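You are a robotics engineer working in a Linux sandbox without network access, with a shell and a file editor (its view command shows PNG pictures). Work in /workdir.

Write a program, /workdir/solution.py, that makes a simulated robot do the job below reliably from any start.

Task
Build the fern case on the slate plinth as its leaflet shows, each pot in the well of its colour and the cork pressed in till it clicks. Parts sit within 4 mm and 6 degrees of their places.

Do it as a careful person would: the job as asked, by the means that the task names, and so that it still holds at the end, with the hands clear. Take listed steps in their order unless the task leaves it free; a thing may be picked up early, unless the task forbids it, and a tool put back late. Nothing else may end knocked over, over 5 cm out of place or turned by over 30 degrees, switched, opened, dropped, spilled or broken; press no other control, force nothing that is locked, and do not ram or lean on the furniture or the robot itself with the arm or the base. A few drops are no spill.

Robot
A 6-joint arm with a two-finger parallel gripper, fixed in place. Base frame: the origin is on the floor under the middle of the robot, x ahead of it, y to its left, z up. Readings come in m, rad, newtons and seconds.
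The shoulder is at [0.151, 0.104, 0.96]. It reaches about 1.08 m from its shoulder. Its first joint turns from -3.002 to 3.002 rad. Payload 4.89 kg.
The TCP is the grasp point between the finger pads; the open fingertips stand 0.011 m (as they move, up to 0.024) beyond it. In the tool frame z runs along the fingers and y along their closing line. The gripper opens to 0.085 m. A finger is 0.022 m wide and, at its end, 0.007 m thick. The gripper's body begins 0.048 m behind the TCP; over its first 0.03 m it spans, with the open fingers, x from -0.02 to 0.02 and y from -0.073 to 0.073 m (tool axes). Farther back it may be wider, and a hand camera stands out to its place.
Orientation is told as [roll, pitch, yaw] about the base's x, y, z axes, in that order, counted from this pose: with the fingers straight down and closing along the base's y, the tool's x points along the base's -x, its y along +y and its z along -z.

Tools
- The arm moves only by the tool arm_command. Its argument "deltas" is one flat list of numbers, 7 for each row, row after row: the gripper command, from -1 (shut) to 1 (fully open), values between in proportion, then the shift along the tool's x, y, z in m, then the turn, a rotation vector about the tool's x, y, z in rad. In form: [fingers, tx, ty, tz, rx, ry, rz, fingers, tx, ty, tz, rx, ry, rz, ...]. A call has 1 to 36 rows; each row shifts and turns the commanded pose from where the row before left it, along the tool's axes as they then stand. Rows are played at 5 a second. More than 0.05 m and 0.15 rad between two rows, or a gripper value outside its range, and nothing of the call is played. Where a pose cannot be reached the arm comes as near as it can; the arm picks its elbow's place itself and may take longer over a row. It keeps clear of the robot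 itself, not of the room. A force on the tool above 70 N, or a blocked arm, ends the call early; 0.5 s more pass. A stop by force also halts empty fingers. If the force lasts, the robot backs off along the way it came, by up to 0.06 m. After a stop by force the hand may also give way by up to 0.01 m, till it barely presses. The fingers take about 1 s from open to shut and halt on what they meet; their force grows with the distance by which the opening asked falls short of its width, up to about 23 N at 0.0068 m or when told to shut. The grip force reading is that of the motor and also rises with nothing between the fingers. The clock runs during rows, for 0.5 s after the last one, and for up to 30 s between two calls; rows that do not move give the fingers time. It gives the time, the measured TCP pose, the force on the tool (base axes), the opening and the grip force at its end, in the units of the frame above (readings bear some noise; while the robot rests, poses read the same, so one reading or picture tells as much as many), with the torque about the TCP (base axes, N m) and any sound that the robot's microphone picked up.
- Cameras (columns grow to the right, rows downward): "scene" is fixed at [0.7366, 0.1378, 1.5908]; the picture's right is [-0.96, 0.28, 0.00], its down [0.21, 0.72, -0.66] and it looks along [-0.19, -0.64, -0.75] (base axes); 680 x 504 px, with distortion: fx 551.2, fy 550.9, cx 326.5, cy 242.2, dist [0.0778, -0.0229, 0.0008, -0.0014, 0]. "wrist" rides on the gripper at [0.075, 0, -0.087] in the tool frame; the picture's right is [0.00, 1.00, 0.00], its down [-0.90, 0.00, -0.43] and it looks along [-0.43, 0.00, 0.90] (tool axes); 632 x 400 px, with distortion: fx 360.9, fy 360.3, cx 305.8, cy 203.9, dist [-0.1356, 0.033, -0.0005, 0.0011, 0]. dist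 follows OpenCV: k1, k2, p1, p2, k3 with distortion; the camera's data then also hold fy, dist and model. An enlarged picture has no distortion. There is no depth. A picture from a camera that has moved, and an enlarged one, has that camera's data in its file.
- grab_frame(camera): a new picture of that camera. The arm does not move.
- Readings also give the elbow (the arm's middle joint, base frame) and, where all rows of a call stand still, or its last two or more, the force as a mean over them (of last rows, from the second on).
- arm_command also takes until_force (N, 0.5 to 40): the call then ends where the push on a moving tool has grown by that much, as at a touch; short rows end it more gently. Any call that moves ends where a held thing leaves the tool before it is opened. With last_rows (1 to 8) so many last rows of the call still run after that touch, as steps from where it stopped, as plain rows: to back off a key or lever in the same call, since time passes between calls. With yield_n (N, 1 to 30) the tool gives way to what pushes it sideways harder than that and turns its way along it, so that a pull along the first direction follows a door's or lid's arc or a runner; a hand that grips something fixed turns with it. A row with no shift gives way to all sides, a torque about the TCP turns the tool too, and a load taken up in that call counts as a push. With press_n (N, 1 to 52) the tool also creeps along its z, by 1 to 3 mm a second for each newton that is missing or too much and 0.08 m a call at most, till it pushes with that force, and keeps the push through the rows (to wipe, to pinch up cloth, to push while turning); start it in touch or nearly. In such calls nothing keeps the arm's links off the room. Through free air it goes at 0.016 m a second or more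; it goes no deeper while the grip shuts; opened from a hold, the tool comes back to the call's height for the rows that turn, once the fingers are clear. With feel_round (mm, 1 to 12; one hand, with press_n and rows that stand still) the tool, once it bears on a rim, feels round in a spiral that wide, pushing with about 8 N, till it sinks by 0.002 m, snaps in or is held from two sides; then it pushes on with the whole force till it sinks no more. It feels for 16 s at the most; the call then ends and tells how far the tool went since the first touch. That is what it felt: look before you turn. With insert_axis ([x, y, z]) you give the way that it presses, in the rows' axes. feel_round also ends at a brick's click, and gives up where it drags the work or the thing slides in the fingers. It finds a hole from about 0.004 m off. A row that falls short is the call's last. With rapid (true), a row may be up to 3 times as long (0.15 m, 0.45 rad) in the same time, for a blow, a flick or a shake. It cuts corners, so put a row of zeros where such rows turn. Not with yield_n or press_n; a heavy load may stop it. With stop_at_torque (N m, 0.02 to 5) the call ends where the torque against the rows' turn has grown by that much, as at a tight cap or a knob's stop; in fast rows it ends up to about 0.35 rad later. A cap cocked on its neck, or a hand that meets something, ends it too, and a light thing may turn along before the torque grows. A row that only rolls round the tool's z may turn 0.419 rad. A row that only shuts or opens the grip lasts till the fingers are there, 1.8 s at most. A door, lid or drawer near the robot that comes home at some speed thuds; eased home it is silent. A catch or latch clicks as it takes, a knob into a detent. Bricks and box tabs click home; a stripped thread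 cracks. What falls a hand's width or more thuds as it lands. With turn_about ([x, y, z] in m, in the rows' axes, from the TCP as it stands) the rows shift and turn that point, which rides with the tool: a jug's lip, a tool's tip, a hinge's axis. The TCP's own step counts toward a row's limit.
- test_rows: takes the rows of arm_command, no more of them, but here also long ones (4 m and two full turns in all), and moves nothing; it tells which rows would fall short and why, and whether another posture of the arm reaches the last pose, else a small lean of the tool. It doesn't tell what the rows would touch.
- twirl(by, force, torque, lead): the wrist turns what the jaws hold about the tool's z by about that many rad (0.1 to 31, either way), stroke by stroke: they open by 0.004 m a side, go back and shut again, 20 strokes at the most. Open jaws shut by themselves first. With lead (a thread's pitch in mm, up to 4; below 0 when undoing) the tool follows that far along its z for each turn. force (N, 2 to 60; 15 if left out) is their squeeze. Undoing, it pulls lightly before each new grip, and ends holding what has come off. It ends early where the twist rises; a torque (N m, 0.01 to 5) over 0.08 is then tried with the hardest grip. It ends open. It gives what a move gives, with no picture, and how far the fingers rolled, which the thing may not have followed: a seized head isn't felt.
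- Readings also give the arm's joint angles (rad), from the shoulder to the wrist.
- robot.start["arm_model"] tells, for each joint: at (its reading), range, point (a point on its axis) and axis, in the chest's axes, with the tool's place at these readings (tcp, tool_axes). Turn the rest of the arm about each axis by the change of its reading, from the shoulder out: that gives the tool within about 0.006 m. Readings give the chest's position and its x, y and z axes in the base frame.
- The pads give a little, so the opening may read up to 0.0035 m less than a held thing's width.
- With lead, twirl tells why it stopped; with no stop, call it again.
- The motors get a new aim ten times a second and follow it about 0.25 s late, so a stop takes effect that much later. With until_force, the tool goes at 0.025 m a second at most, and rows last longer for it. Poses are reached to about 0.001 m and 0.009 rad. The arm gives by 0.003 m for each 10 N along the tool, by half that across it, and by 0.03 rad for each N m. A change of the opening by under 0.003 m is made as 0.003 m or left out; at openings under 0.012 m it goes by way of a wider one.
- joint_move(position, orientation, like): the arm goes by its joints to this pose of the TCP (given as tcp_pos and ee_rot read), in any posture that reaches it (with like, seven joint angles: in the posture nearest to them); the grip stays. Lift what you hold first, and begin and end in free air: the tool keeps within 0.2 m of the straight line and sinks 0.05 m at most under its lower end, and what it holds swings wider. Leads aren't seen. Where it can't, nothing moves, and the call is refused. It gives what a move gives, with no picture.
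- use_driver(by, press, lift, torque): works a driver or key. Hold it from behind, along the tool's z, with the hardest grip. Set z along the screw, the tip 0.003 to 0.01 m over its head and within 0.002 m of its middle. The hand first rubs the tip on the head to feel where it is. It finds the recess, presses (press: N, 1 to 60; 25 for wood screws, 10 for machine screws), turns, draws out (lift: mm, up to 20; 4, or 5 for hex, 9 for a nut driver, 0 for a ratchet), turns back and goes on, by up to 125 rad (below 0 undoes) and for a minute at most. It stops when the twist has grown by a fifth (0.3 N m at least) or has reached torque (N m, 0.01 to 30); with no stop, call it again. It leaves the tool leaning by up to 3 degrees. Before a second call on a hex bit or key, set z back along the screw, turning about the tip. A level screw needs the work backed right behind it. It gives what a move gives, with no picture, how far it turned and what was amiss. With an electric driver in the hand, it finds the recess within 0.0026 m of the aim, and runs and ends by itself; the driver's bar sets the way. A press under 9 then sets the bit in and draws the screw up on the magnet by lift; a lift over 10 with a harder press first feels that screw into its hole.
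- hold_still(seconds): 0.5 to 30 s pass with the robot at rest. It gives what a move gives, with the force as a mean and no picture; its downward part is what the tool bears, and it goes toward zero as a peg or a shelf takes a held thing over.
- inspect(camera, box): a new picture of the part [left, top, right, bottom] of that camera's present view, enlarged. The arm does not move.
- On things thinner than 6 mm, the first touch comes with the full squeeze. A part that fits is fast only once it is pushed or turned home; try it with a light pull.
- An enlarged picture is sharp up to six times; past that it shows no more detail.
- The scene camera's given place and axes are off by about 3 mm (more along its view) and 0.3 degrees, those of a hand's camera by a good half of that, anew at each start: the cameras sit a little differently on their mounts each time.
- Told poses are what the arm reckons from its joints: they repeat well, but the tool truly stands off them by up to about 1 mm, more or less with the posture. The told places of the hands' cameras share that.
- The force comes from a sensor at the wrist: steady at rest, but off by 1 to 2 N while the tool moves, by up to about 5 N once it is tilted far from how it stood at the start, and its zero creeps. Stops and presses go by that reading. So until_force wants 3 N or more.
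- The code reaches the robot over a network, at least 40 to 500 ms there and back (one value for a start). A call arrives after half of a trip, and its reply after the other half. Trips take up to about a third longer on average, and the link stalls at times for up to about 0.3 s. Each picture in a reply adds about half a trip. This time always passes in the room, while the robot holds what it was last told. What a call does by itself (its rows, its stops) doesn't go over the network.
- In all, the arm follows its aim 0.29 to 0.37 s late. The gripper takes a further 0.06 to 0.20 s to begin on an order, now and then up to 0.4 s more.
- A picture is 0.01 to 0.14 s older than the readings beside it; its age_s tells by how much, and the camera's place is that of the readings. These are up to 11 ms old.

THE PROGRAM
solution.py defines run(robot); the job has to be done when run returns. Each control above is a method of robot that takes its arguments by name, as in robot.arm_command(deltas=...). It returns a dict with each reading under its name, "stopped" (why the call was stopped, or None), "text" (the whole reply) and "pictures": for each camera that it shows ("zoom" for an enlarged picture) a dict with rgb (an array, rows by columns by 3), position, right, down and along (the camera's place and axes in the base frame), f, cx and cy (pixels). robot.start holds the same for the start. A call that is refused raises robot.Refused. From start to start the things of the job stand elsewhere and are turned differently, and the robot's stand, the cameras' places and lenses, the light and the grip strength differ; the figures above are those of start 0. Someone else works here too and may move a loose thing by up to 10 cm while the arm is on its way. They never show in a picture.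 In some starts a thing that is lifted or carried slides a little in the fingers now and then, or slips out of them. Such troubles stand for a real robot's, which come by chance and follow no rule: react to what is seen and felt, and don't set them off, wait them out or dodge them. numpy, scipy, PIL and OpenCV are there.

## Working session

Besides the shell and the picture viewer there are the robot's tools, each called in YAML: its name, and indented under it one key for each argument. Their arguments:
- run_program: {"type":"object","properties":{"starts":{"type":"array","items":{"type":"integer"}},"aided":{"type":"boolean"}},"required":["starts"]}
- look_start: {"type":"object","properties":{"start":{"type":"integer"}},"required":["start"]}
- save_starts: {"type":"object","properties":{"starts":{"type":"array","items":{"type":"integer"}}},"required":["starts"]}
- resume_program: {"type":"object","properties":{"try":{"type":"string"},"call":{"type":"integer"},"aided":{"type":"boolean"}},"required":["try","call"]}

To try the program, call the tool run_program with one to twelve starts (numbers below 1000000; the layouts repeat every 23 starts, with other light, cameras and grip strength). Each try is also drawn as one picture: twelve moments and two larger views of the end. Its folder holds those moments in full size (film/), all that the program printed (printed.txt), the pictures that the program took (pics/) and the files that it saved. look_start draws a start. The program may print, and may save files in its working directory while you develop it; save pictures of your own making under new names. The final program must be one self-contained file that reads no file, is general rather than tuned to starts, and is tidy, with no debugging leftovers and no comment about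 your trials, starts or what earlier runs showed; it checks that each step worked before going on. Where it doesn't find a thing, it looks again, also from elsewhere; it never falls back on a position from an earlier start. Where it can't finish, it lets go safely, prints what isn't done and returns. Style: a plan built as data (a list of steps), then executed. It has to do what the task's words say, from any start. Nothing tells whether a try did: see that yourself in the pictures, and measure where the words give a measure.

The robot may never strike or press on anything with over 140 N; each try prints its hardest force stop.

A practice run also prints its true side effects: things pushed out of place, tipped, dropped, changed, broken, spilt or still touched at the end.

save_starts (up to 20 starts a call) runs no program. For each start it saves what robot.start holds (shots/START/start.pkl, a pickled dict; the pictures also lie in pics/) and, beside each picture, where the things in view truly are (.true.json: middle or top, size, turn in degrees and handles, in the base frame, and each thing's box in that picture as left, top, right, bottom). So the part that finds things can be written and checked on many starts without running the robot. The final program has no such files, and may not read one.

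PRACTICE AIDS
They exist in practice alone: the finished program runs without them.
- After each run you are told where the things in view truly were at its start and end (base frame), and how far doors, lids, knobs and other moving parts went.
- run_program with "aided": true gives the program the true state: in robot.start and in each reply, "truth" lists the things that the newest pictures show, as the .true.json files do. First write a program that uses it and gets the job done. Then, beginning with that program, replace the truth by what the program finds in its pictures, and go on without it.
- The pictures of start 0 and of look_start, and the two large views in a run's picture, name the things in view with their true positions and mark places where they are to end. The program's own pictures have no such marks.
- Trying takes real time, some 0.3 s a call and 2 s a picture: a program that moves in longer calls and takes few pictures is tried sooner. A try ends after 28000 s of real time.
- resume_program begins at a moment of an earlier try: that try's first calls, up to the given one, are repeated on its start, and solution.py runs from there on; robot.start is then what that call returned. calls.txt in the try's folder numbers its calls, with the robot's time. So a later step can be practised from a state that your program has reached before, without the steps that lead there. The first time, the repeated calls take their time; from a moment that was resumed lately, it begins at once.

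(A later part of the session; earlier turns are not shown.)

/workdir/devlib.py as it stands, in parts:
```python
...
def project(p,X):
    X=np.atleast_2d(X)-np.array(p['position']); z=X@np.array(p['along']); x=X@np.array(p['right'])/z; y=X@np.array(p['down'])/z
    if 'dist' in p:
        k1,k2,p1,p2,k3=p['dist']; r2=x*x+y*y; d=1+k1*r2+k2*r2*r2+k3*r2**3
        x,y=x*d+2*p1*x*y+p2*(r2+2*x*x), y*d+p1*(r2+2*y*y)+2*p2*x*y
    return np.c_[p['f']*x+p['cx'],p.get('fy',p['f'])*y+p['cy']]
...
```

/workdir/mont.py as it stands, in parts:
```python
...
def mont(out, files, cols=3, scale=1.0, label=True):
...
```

View /workdir/tmp/a.png

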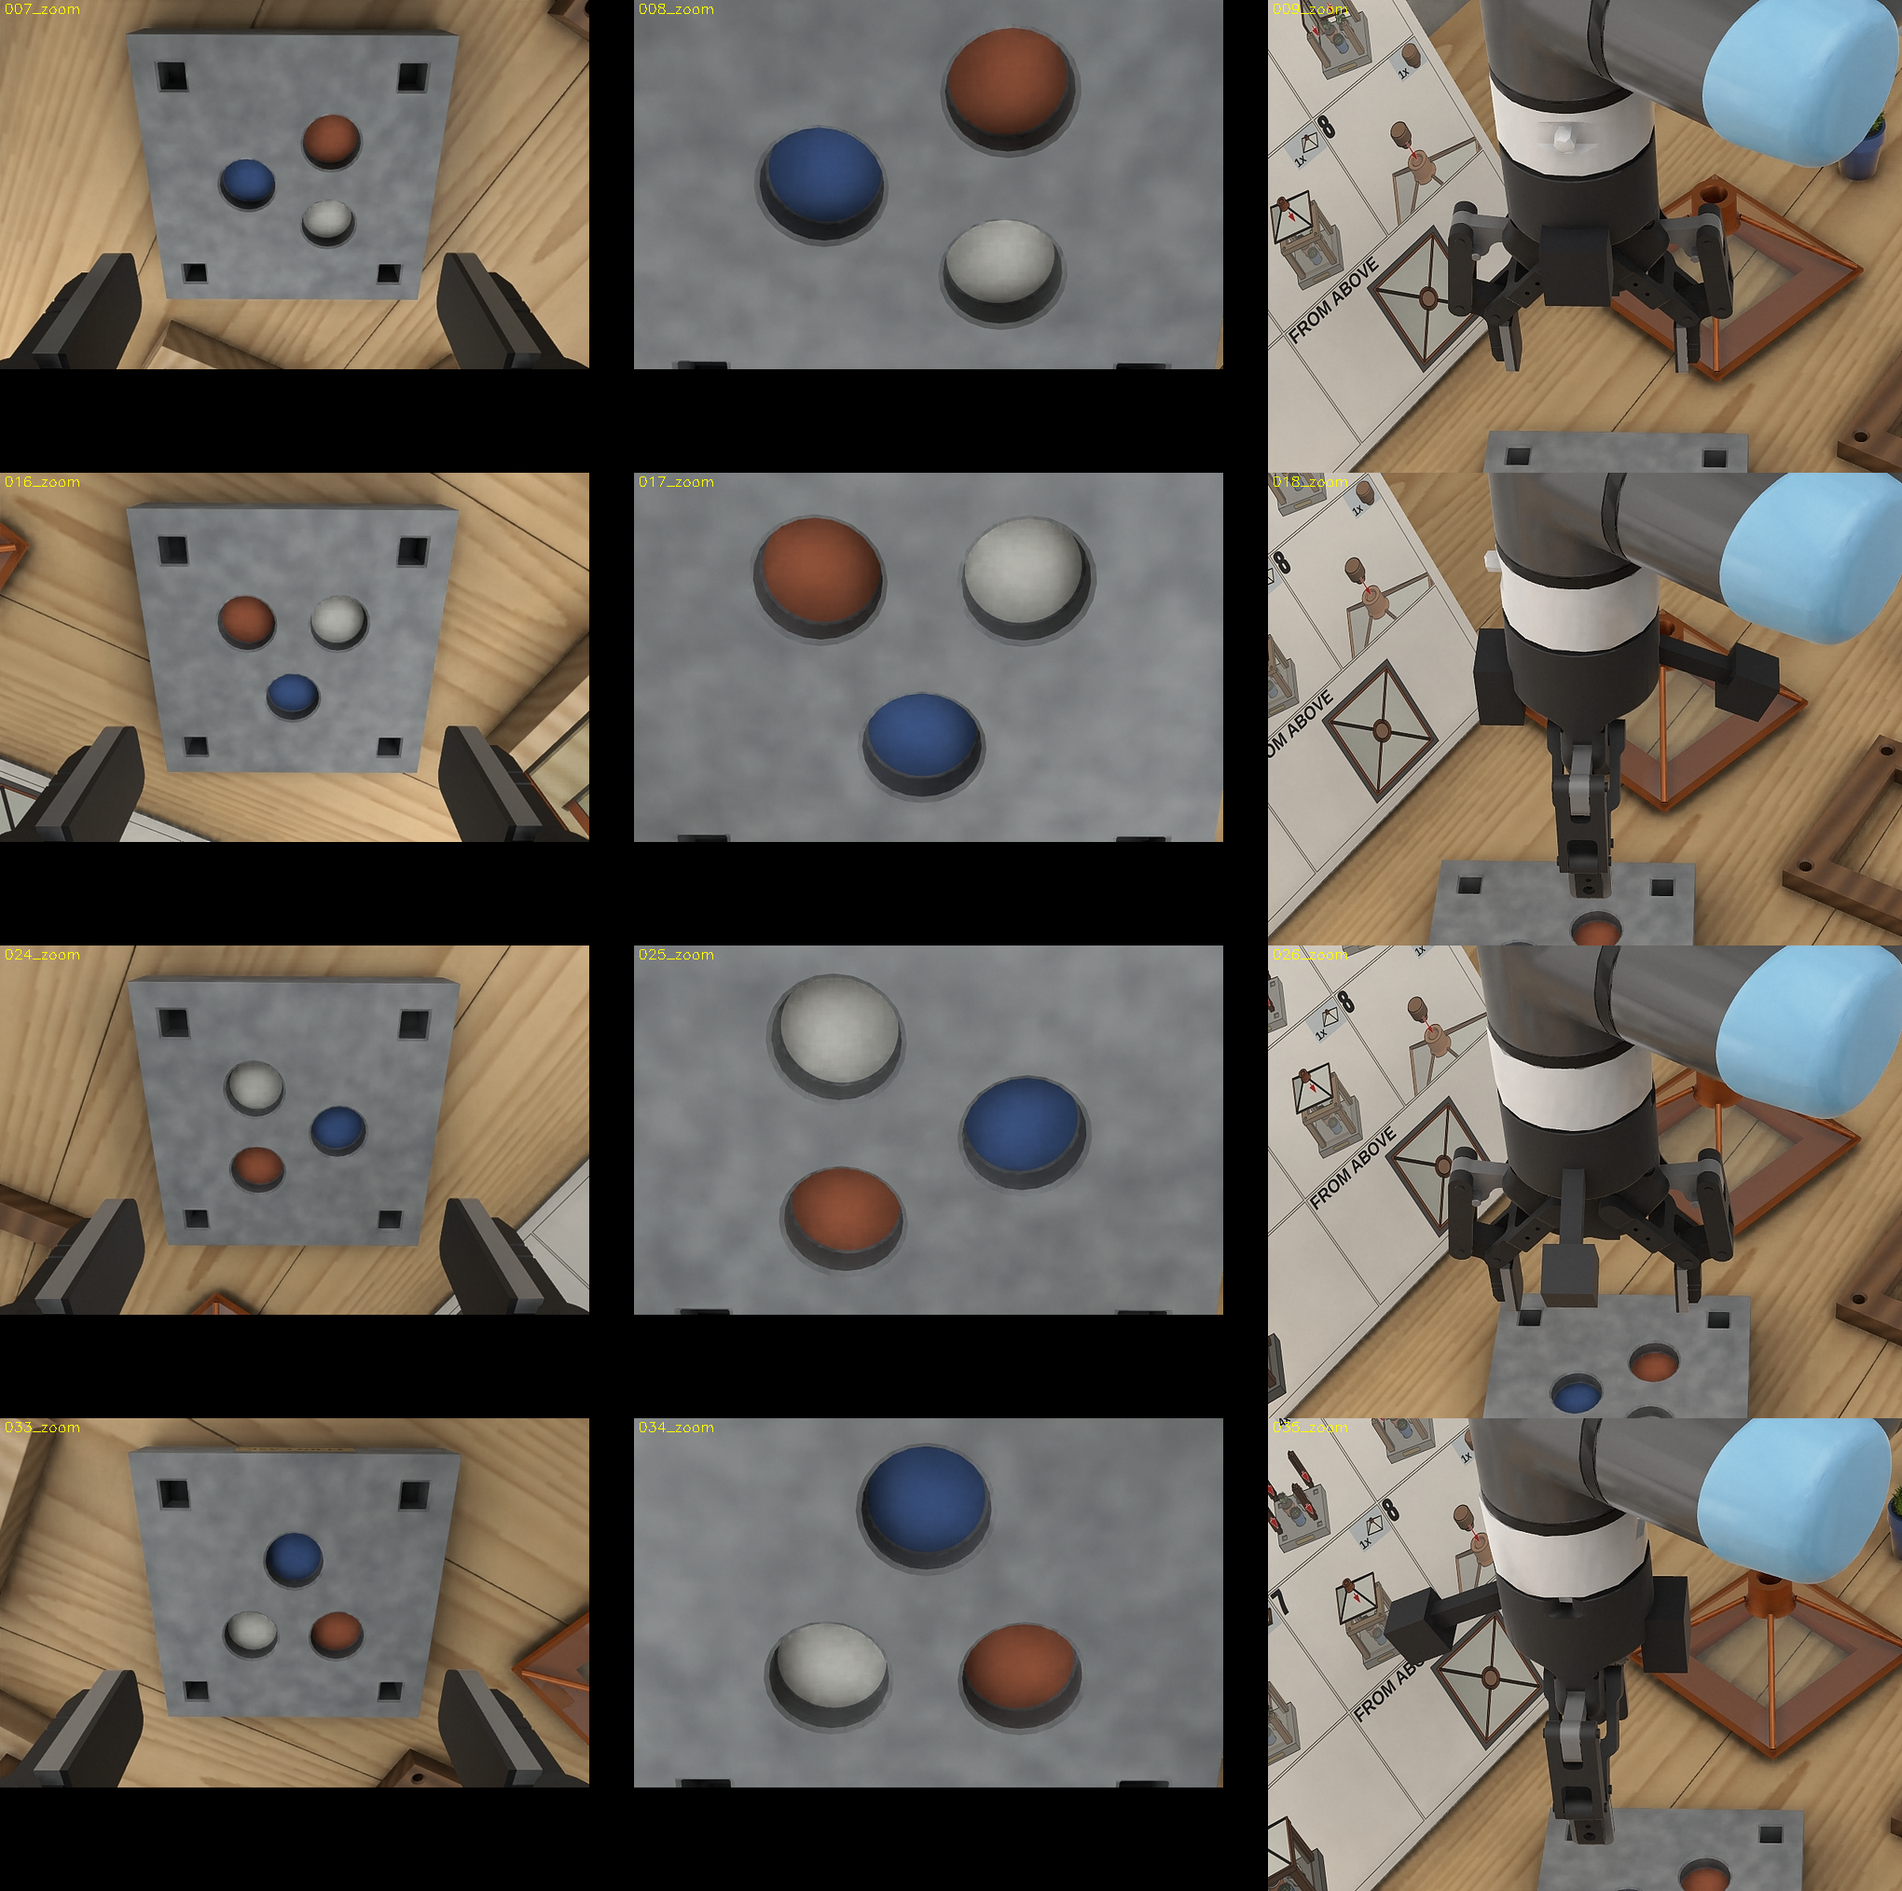

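View /workdir/tmp/b.png

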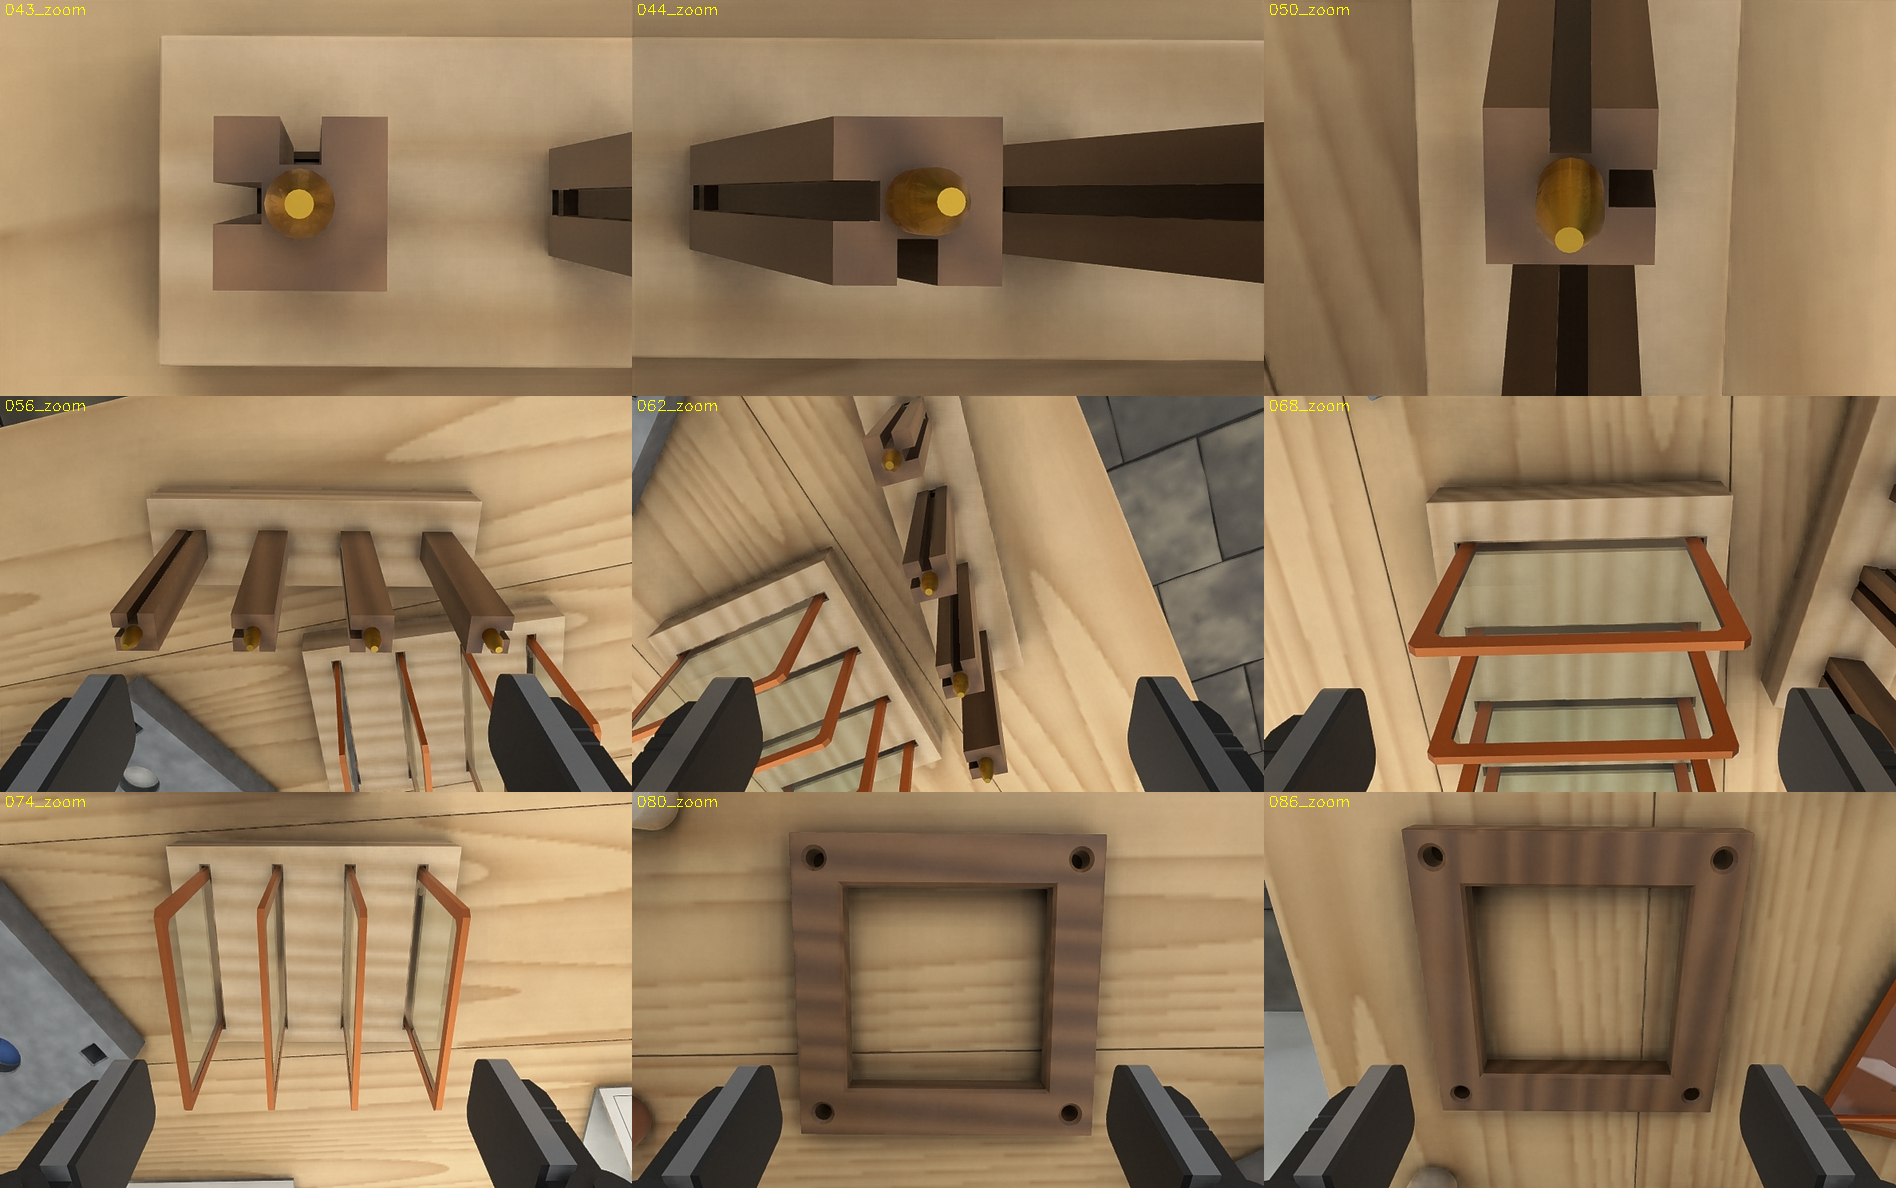

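View /workdir/tmp/c.png

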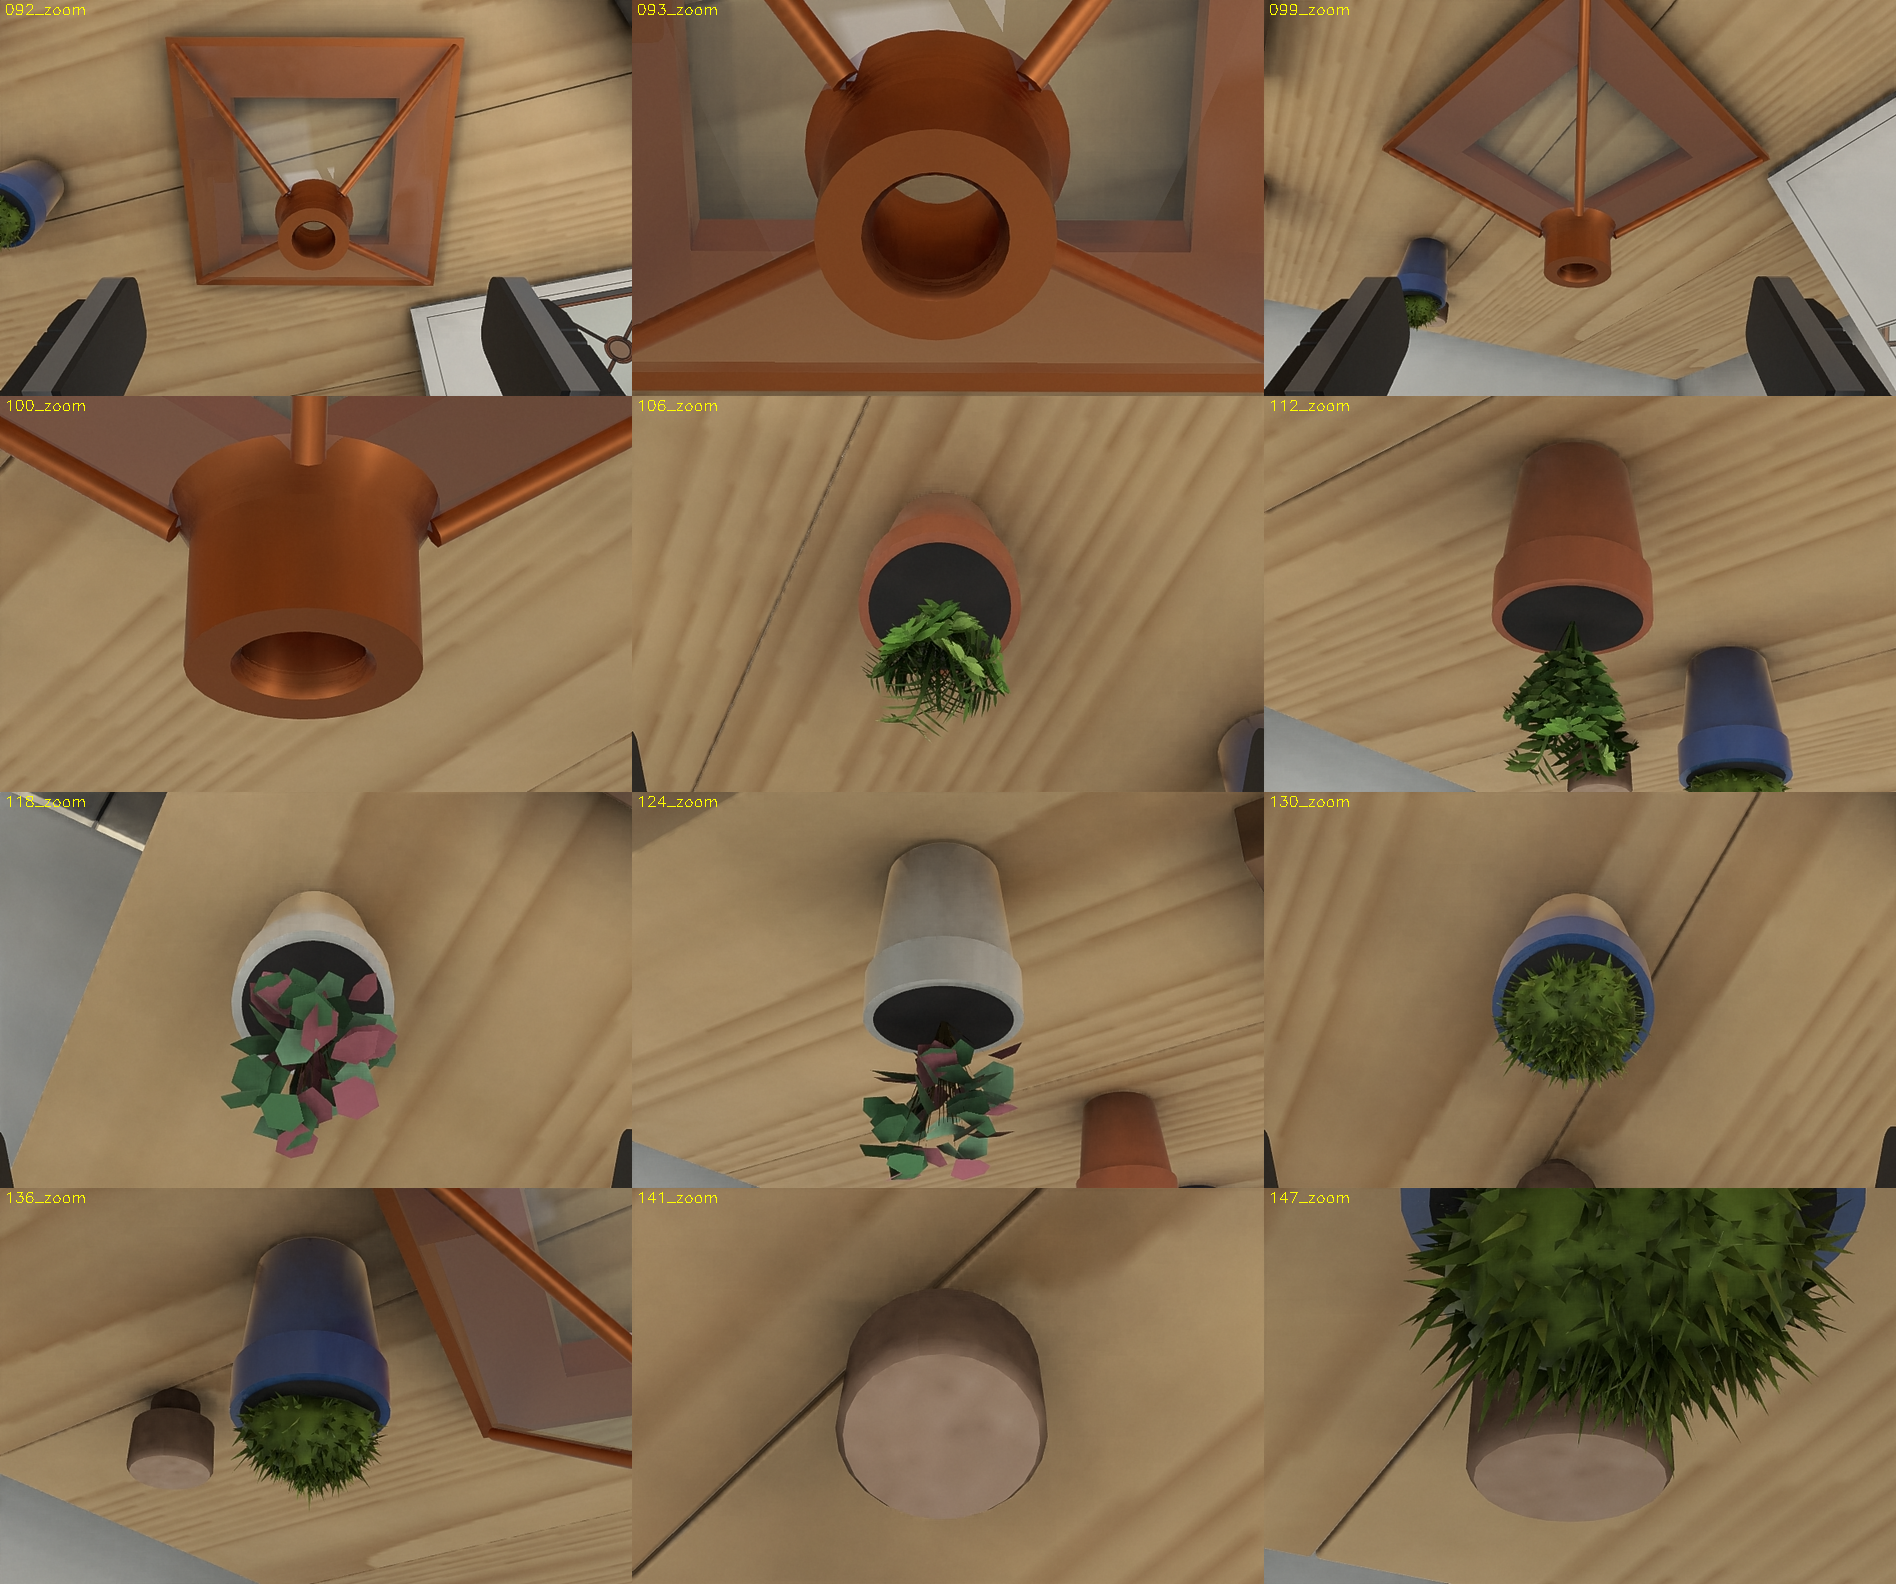

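```bash
cd /workdir; cat > meas.py <<'EOF'
import numpy as np, cv2, json
from scipy.spatial.transform import Rotation as Rot
from scipy.optimize import least_squares
from scipy.ndimage import map_coordinates, gaussian_filter1d
def load(path):
    p=json.load(open(path+'.json')); p['rgb']=cv2.imread(path+'.png')[:,:,::-1].copy(); return p
class V:
    def __init__(s,p,cal=np.zeros(6)):
        s.p=p; s.img=p['rgb'].astype(np.float32); s.set(cal)
    def set(s,cal):
        p=s.p; A=np.array([p['right'],p['down'],p['along']],float); u,_,vt=np.linalg.svd(A); A=u@vt
        s.C=np.array(p['position'])+A.T@cal[:3]; s.A=Rot.from_rotvec(cal[3:]).as_matrix()@A; return s
    def proj(s,X):
        p=s.p; Y=(np.atleast_2d(X)-s.C)@s.A.T; x=Y[:,0]/Y[:,2]; y=Y[:,1]/Y[:,2]
        if 'dist' in p:
            k1,k2,p1,p2,k3=p['dist']; r2=x*x+y*y; d=1+k1*r2+k2*r2*r2+k3*r2**3
            x,y=x*d+2*p1*x*y+p2*(r2+2*x*x), y*d+p1*(r2+2*y*y)+2*p2*x*y
        return np.c_[p['f']*x+p['cx'],p.get('fy',p['f'])*y+p['cy']]
    def ray(s,u,v):
        p=s.p; d=s.A.T@np.array([(u-p['cx'])/p['f'],(v-p['cy'])/p.get('fy',p['f']),1]); return d/np.linalg.norm(d)
    def onz(s,u,v,z):
        d=s.ray(u,v); return s.C+d*(z-s.C[2])/d[2]
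    def onplane(s,u,v,P,n):
        d=s.ray(u,v); return s.C+d*((np.array(P)-s.C)@n)/(d@n)
    def edges(s,X,T,rng):
        uv=s.proj(X); t=s.proj(X+1e-4*T)-uv; t/=np.linalg.norm(t,axis=1)[:,None]; n=np.c_[-t[:,1],t[:,0]]
        o=np.arange(-rng-2,rng+2.01,0.5); P=uv[:,None,None]+o[None,:,None,None]*n[:,None,None]+np.array([-2,-1,0,1,2.])[None,None,:,None]*t[:,None,None]
        pr=np.stack([map_coordinates(s.img[...,c],[P[...,1],P[...,0]],order=1,mode='nearest') for c in range(3)],-1).mean(2)
        g=np.linalg.norm(gaussian_filter1d(pr,1.6,axis=1,order=1,mode='nearest'),axis=2)*2
        k=np.argmax(g[:,4:-4],1)+4; i=np.arange(len(k)); a,b,c=g[i,k-1],g[i,k],g[i,k+1]
        d=o[k]+0.5*np.clip(0.5*(a-c)/np.minimum(a-2*b+c,-1e-6),-1,1)
        H,W=s.img.shape[:2]; ok=(b>=a)&(b>=c)&(b>2)&(uv[:,0]>3)&(uv[:,1]>3)&(uv[:,0]<W-4)&(uv[:,1]<H-4)
        return uv+d[:,None]*n,n,ok
def seg(a,b,n=20,m=0.08):
    a=np.array(a,float);b=np.array(b,float); t=np.linspace(m,1-m,n)[:,None]; return a+(b-a)*t,np.tile((b-a)/np.linalg.norm(b-a),(n,1))
def rect(cx,cy,hx,hy,z,n=20,m=0.08):
    c=[(cx-hx,cy-hy,z),(cx+hx,cy-hy,z),(cx+hx,cy+hy,z),(cx-hx,cy+hy,z)]; return cat([seg(c[i],c[(i+1)%4],n,m) for i in range(4)])
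def circ(cx,cy,r,z,n=40):
    a=np.arange(n)*2*np.pi/n; return np.c_[cx+r*np.cos(a),cy+r*np.sin(a),z+0*a],np.c_[-np.sin(a),np.cos(a),0*a]
def cat(l): return np.vstack([x[0] for x in l]),np.vstack([x[1] for x in l])
def place(m,x,y,z,yaw):
    R=Rot.from_euler('z',yaw).as_matrix(); return m[0]@R.T+[x,y,z],m[1]@R.T
def fit(fn,x0,views,rngs,sig=None):
    x=np.array(x0,float)
    for rng in rngs:
        obs=[v.edges(*fn(x,v),rng) for v in views]
        def res(y):
            r=[]
            for v,(q,n,ok) in zip(views,obs):
                X,T=fn(y,v); r.append((((v.proj(X)-q)*n).sum(1))[ok])
            if sig is not None: r.append((y-x0)/sig*0.3)
            return np.concatenate(r)
        s=least_squares(res,x,loss='cauchy',f_scale=max(0.3,rng/6),x_scale=1e-3); x=s.x
    print('n',len(s.fun),'med',np.median(abs(s.fun)).round(3))
    return x
def draw(v,X,scale=2):
    im=cv2.resize(v.p['rgb'][:,:,::-1],None,fx=scale,fy=scale,interpolation=cv2.INTER_CUBIC)
    for u in v.proj(X): cv2.circle(im,(int(round((u[0]+.5)*scale-.5)),int(round((u[1]+.5)*scale-.5))),1,(0,255,0),-1)
    return im
def rectify(v,O,ex,ey,hx,hy,res):
    gx,gy=np.meshgrid(np.arange(-hx,hx,res),np.arange(hy,-hy,-res)); X=np.array(O)+gx.reshape(-1,1)*np.array(ex)+gy.reshape(-1,1)*np.array(ey)
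    uv=v.proj(X).astype(np.float32); im=cv2.remap(np.ascontiguousarray(v.p['rgb'][:,:,::-1]),uv[:,0].reshape(gx.shape),uv[:,1].reshape(gx.shape),cv2.INTER_CUBIC); return im
EOF
cat > tmp/m1.py <<'EOF'
import sys; sys.path.insert(0,'/workdir')
from meas import *; from mont import mont
np.set_printoptions(precision=4,suppress=True,linewidth=160)
P='runs/004_start0/pics/'
vs=[V(load(P+f'{k:03d}_zoom')) for k in (7,16,24,33)]
def fn(x,v):
    v.set(x[4:10]); return place(rect(0,0,.08,.08,0),*x[:4])
x0=np.r_[0.641,-0.497,0.7705,np.radians(73),np.zeros(6)]
x=fit(fn,x0,vs,[6,4,2,2],np.r_[1,1,1,1,[.002]*3,[.003]*3]); print(x[:4],np.degrees(x[3]),x[4:7]*1000,np.degrees(x[7:]))
cal=x[4:10]; np.save('tmp/cal0.npy',cal)
for v in vs:
    y=fit(lambda y,v: place(rect(0,0,.08,.08,0),*y),x[:4],[v.set(cal)],[2,2]); print((y-x[:4])*1000)
c,s=np.cos(x[3]),np.sin(x[3])
def fn2(y,v):
    return place(cat([rect(a*y[0],b*y[0],y[1],y[1],y[2],5,0.2) for a in (-1,1) for b in (-1,1)]),*x[:4])
print(fit(fn2,[0.06,0.0065,-0.001],vs,[4,2,2])*1000)
vz=[V(load(P+f'{k:03d}_zoom'),cal) for k in (8,17,25,34)]
ims=[rectify(v,x[:3],[c,s,0],[-s,c,0],0.05,0.05,0.0002) for v in vz[:2]]+[rectify(vs[0],x[:3]+0.06*np.array([c-s,s+c,0])*k,[c,s,0],[-s,c,0],0.0125,0.0125,0.00005) for k in (1,-1)]
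mont('tmp/a.png',ims,4)
EOF
python3 tmp/m1.py
```

```text
n 329 med 0.167
[ 0.642  -0.4978  0.7726  1.2657] 72.51864625310535 [ 1.5412  0.7258 -2.8168] [-0.0693 -0.0525 -0.0373]
n 79 med 0.107
[-0.0606 -0.0893 -0.2764 -0.1764]
n 80 med 0.09
[ 0.1908  0.0508 -0.2553  0.1091]
n 80 med 0.079
[-0.0133  0.0186  0.2005 -0.087 ]
n 80 med 0.081
[0.0439 0.0782 0.1315 0.1248]
n 320 med 0.16
[60.0622  6.7553 -0.882 ]
```

View /workdir/tmp/a.png

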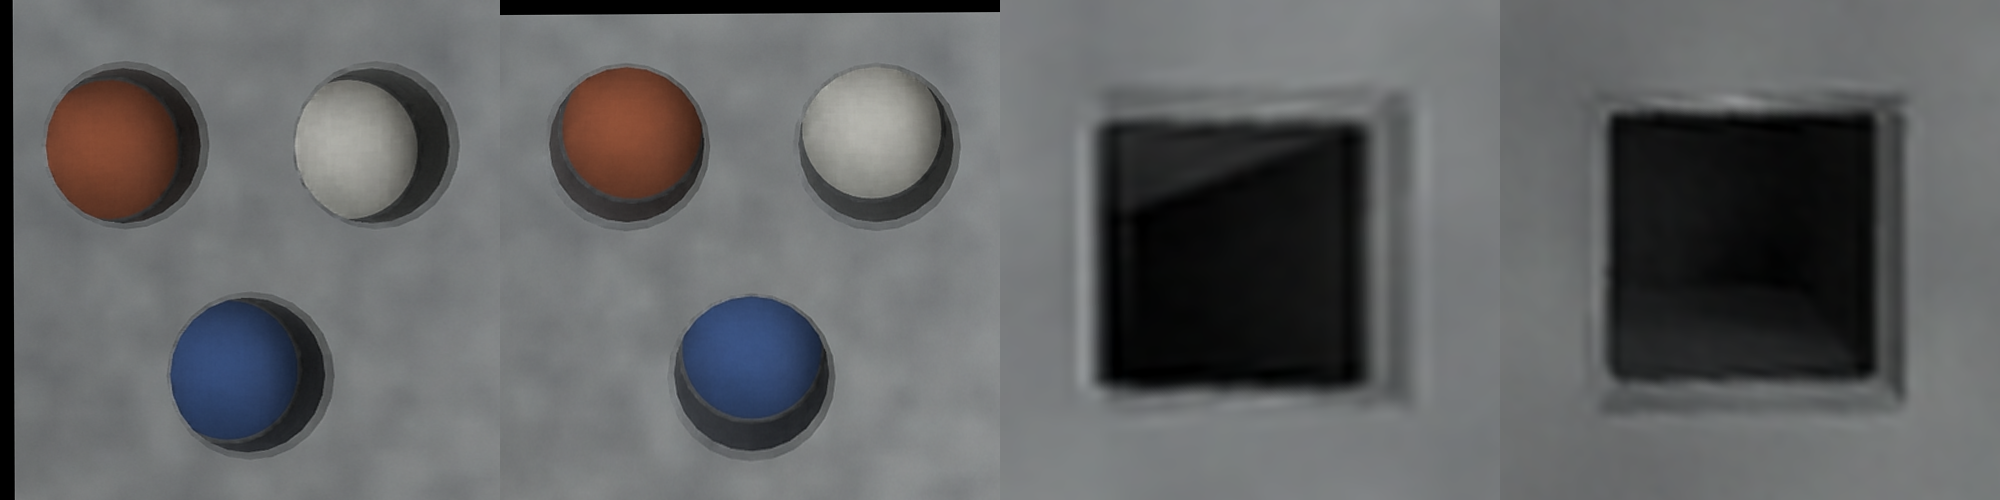

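```bash
cd /workdir; cat > tmp/m2.py <<'EOF'
import sys; sys.path.insert(0,'/workdir')
from meas import *; from mont import mont
np.set_printoptions(precision=3,suppress=True,linewidth=160)
P='runs/004_start0/pics/'
vs=[V(load(P+f'{k:03d}_zoom')) for k in (7,16,24,33)]
def fn(x,v):
    v.set(x[4:10]); return place(rect(0,0,.08,.08,0),*x[:4])
x0=np.r_[0.641,-0.497,0.7708,np.radians(73),np.zeros(6)]
x=fit(fn,x0,vs,[6,4,2,2],np.r_[1,1,1e-6,1,[.002]*3,[.003]*3]); print(x[:4]*1000,np.degrees(x[3]),x[4:7]*1000,np.degrees(x[7:]))
cal=x[4:10]; np.save('tmp/cal0.npy',cal)
L=lambda k: V(load(P+f'{k:03d}_zoom'),cal)
vz=[L(k) for k in (8,17,25,34)]
y=fit(lambda y,v: place(cat([circ(-y[0],y[1],y[3],y[4]),circ(y[0],y[1],y[3],y[4]),circ(0,y[2],y[3],y[4])]),*x[:4]),[.025,.021,-.025,.0155,-.001],vz,[4,3,2]); print('wells',y*1000)
# post
vp=[L(43),L(44),L(50)]
y=fit(lambda y,v: place(rect(0,0,y[4],y[4],0),*y[:4]),[.577,-.273,.877,np.radians(122),.009],[vp[0],vp[2]],[20,10,4,2]); print('post',y*1000,np.degrees(y[3]))
y2=fit(lambda y,v: place(circ(0,0,y[3],0),*y[:3],0),[y[0],y[1],.889,.0015],[vp[0],vp[2]],[6,4,2]); print('pin',y2*1000)
c,s=np.cos(y[3]),np.sin(y[3])
ims=[rectify(vp[0],y[:3],[c,s,0],[-s,c,0],0.0125,0.0125,0.00005),rectify(vp[2],y[:3],[c,s,0],[-s,c,0],0.0125,0.0125,0.00005)]
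# frame
vf=[L(80),L(86)]
y=fit(lambda y,v: place(rect(0,0,y[4],y[4],0),*y[:4]),[.385,-.539,.756,np.radians(-136),.071],vf,[5,3,2]); print('frame',y*1000,np.degrees(y[3]))
print(fit(lambda k,v: place(rect(0,0,k[0],k[0],0),*y[:4]),[.048],vf,[3,2])*1000)
c,s=np.cos(y[3]),np.sin(y[3])
ims+=[rectify(vf[0],y[:3],[c,s,0],[-s,c,0],0.075,0.075,0.0003),rectify(vf[0],y[:3]+0.06*np.array([c-s,s+c,0]),[c,s,0],[-s,c,0],0.0125,0.0125,0.00005)]
# roof
vr=[L(93),L(100)]
y=fit(lambda y,v: place(circ(0,0,y[3],0),*y[:3],0),[.516,-.716,.82,.015],vr,[20,10,4,2]); print('collar',y*1000)
ims+=[rectify(vr[0],y[:3],[1,0,0],[0,1,0],0.025,0.025,0.0001)]
d=y[:3]-vr[1].C; d[2]=0; d/=np.linalg.norm(d)
ims+=[rectify(vr[1],y[:3]-[0,0,.015],[d[1],-d[0],0],[0,0,1],0.025,0.025,0.0001)]
vr=[L(92),L(99)]
y=fit(lambda y,v: place(rect(0,0,y[4],y[4],0),*y[:4]),[y[0],y[1],.749,np.radians(-150),.072],vr,[5,3,2]); print('roof',y*1000,np.degrees(y[3]))
c,s=np.cos(y[3]),np.sin(y[3])
ims+=[rectify(vr[0],y[:3],[c,s,0],[-s,c,0],0.075,0.075,0.0003)]
# pane
v=L(68); a=np.radians(-49)
ims+=[rectify(v,[.7365,-.3405,.803],[np.cos(a),np.sin(a),0],[0,0,1],0.075,0.075,0.0003)]
for k1,k2,c0 in ((106,112,[.314,-.705]),(118,124,[.223,-.572]),(130,136,[.384,-.801])):
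    vv=[L(k1),L(k2)]
    y=fit(lambda y,v: place(circ(0,0,y[3],0),*y[:3],0),[*c0,.784,.016],vv,[14,8,4,2]); print('soil',y*1000)
    d=y[:3]-vv[1].C; d[2]=0; d/=np.linalg.norm(d)
    ims+=[rectify(vv[1],[y[0],y[1],.78],[d[1],-d[0],0],[0,0,1],0.05,0.05,0.0002)]
vv=[L(141),L(147)]
y=fit(lambda y,v: place(circ(0,0,y[3],0),*y[:3],0),[.352,-.875,.7655,.012],vv,[14,8,4,2]); print('cork',y*1000)
v=L(136); d=y[:3]-v.C; d[2]=0; d/=np.linalg.norm(d)
ims+=[rectify(v,[y[0],y[1],.755],[d[1],-d[0],0],[0,0,1],0.025,0.025,0.0001)]
for im in ims:
    for k in range(0,500,50): cv2.line(im,(k,0),(k,6),(0,255,255)); cv2.line(im,(0,k),(6,k),(0,255,255))
mont('tmp/a.png',ims,4)
EOF
python3 tmp/m2.py
```

```text
n 329 med 0.17
[ 641.978 -497.826  770.8   1265.69 ] 72.51870257118397 [ 1.541 -0.045 -1.198] [-0.07  -0.053 -0.037]
n 470 med 0.342
wells [ 25.008  20.945 -25.066  15.483  -0.544]
n 151 med 0.101
post [ 578.026 -273.618  877.927 2126.652    9.   ] 121.84820511970115
n 80 med 0.148
pin [ 578.047 -273.628  889.982    1.405]
n 158 med 0.317
frame [  386.005  -538.954   755.98  -2376.098    70.805] -136.14040482938222
n 153 med 0.399
[47.569]
n 71 med 0.279
collar [ 516.969 -716.215  820.35    14.979]
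n 141 med 0.116
roof [  516.9    -716.658   749.474 -2622.544    72.608] -150.26070515352552
n 75 med 0.069
soil [ 314.511 -705.127  782.616   16.173]
n 68 med 0.115
soil [ 224.329 -572.846  782.435   16.16 ]
n 60 med 0.877
soil [ 384.202 -802.981  782.768   17.354]
n 80 med 0.235
cork [ 353.445 -874.782  765.778   11.953]
```

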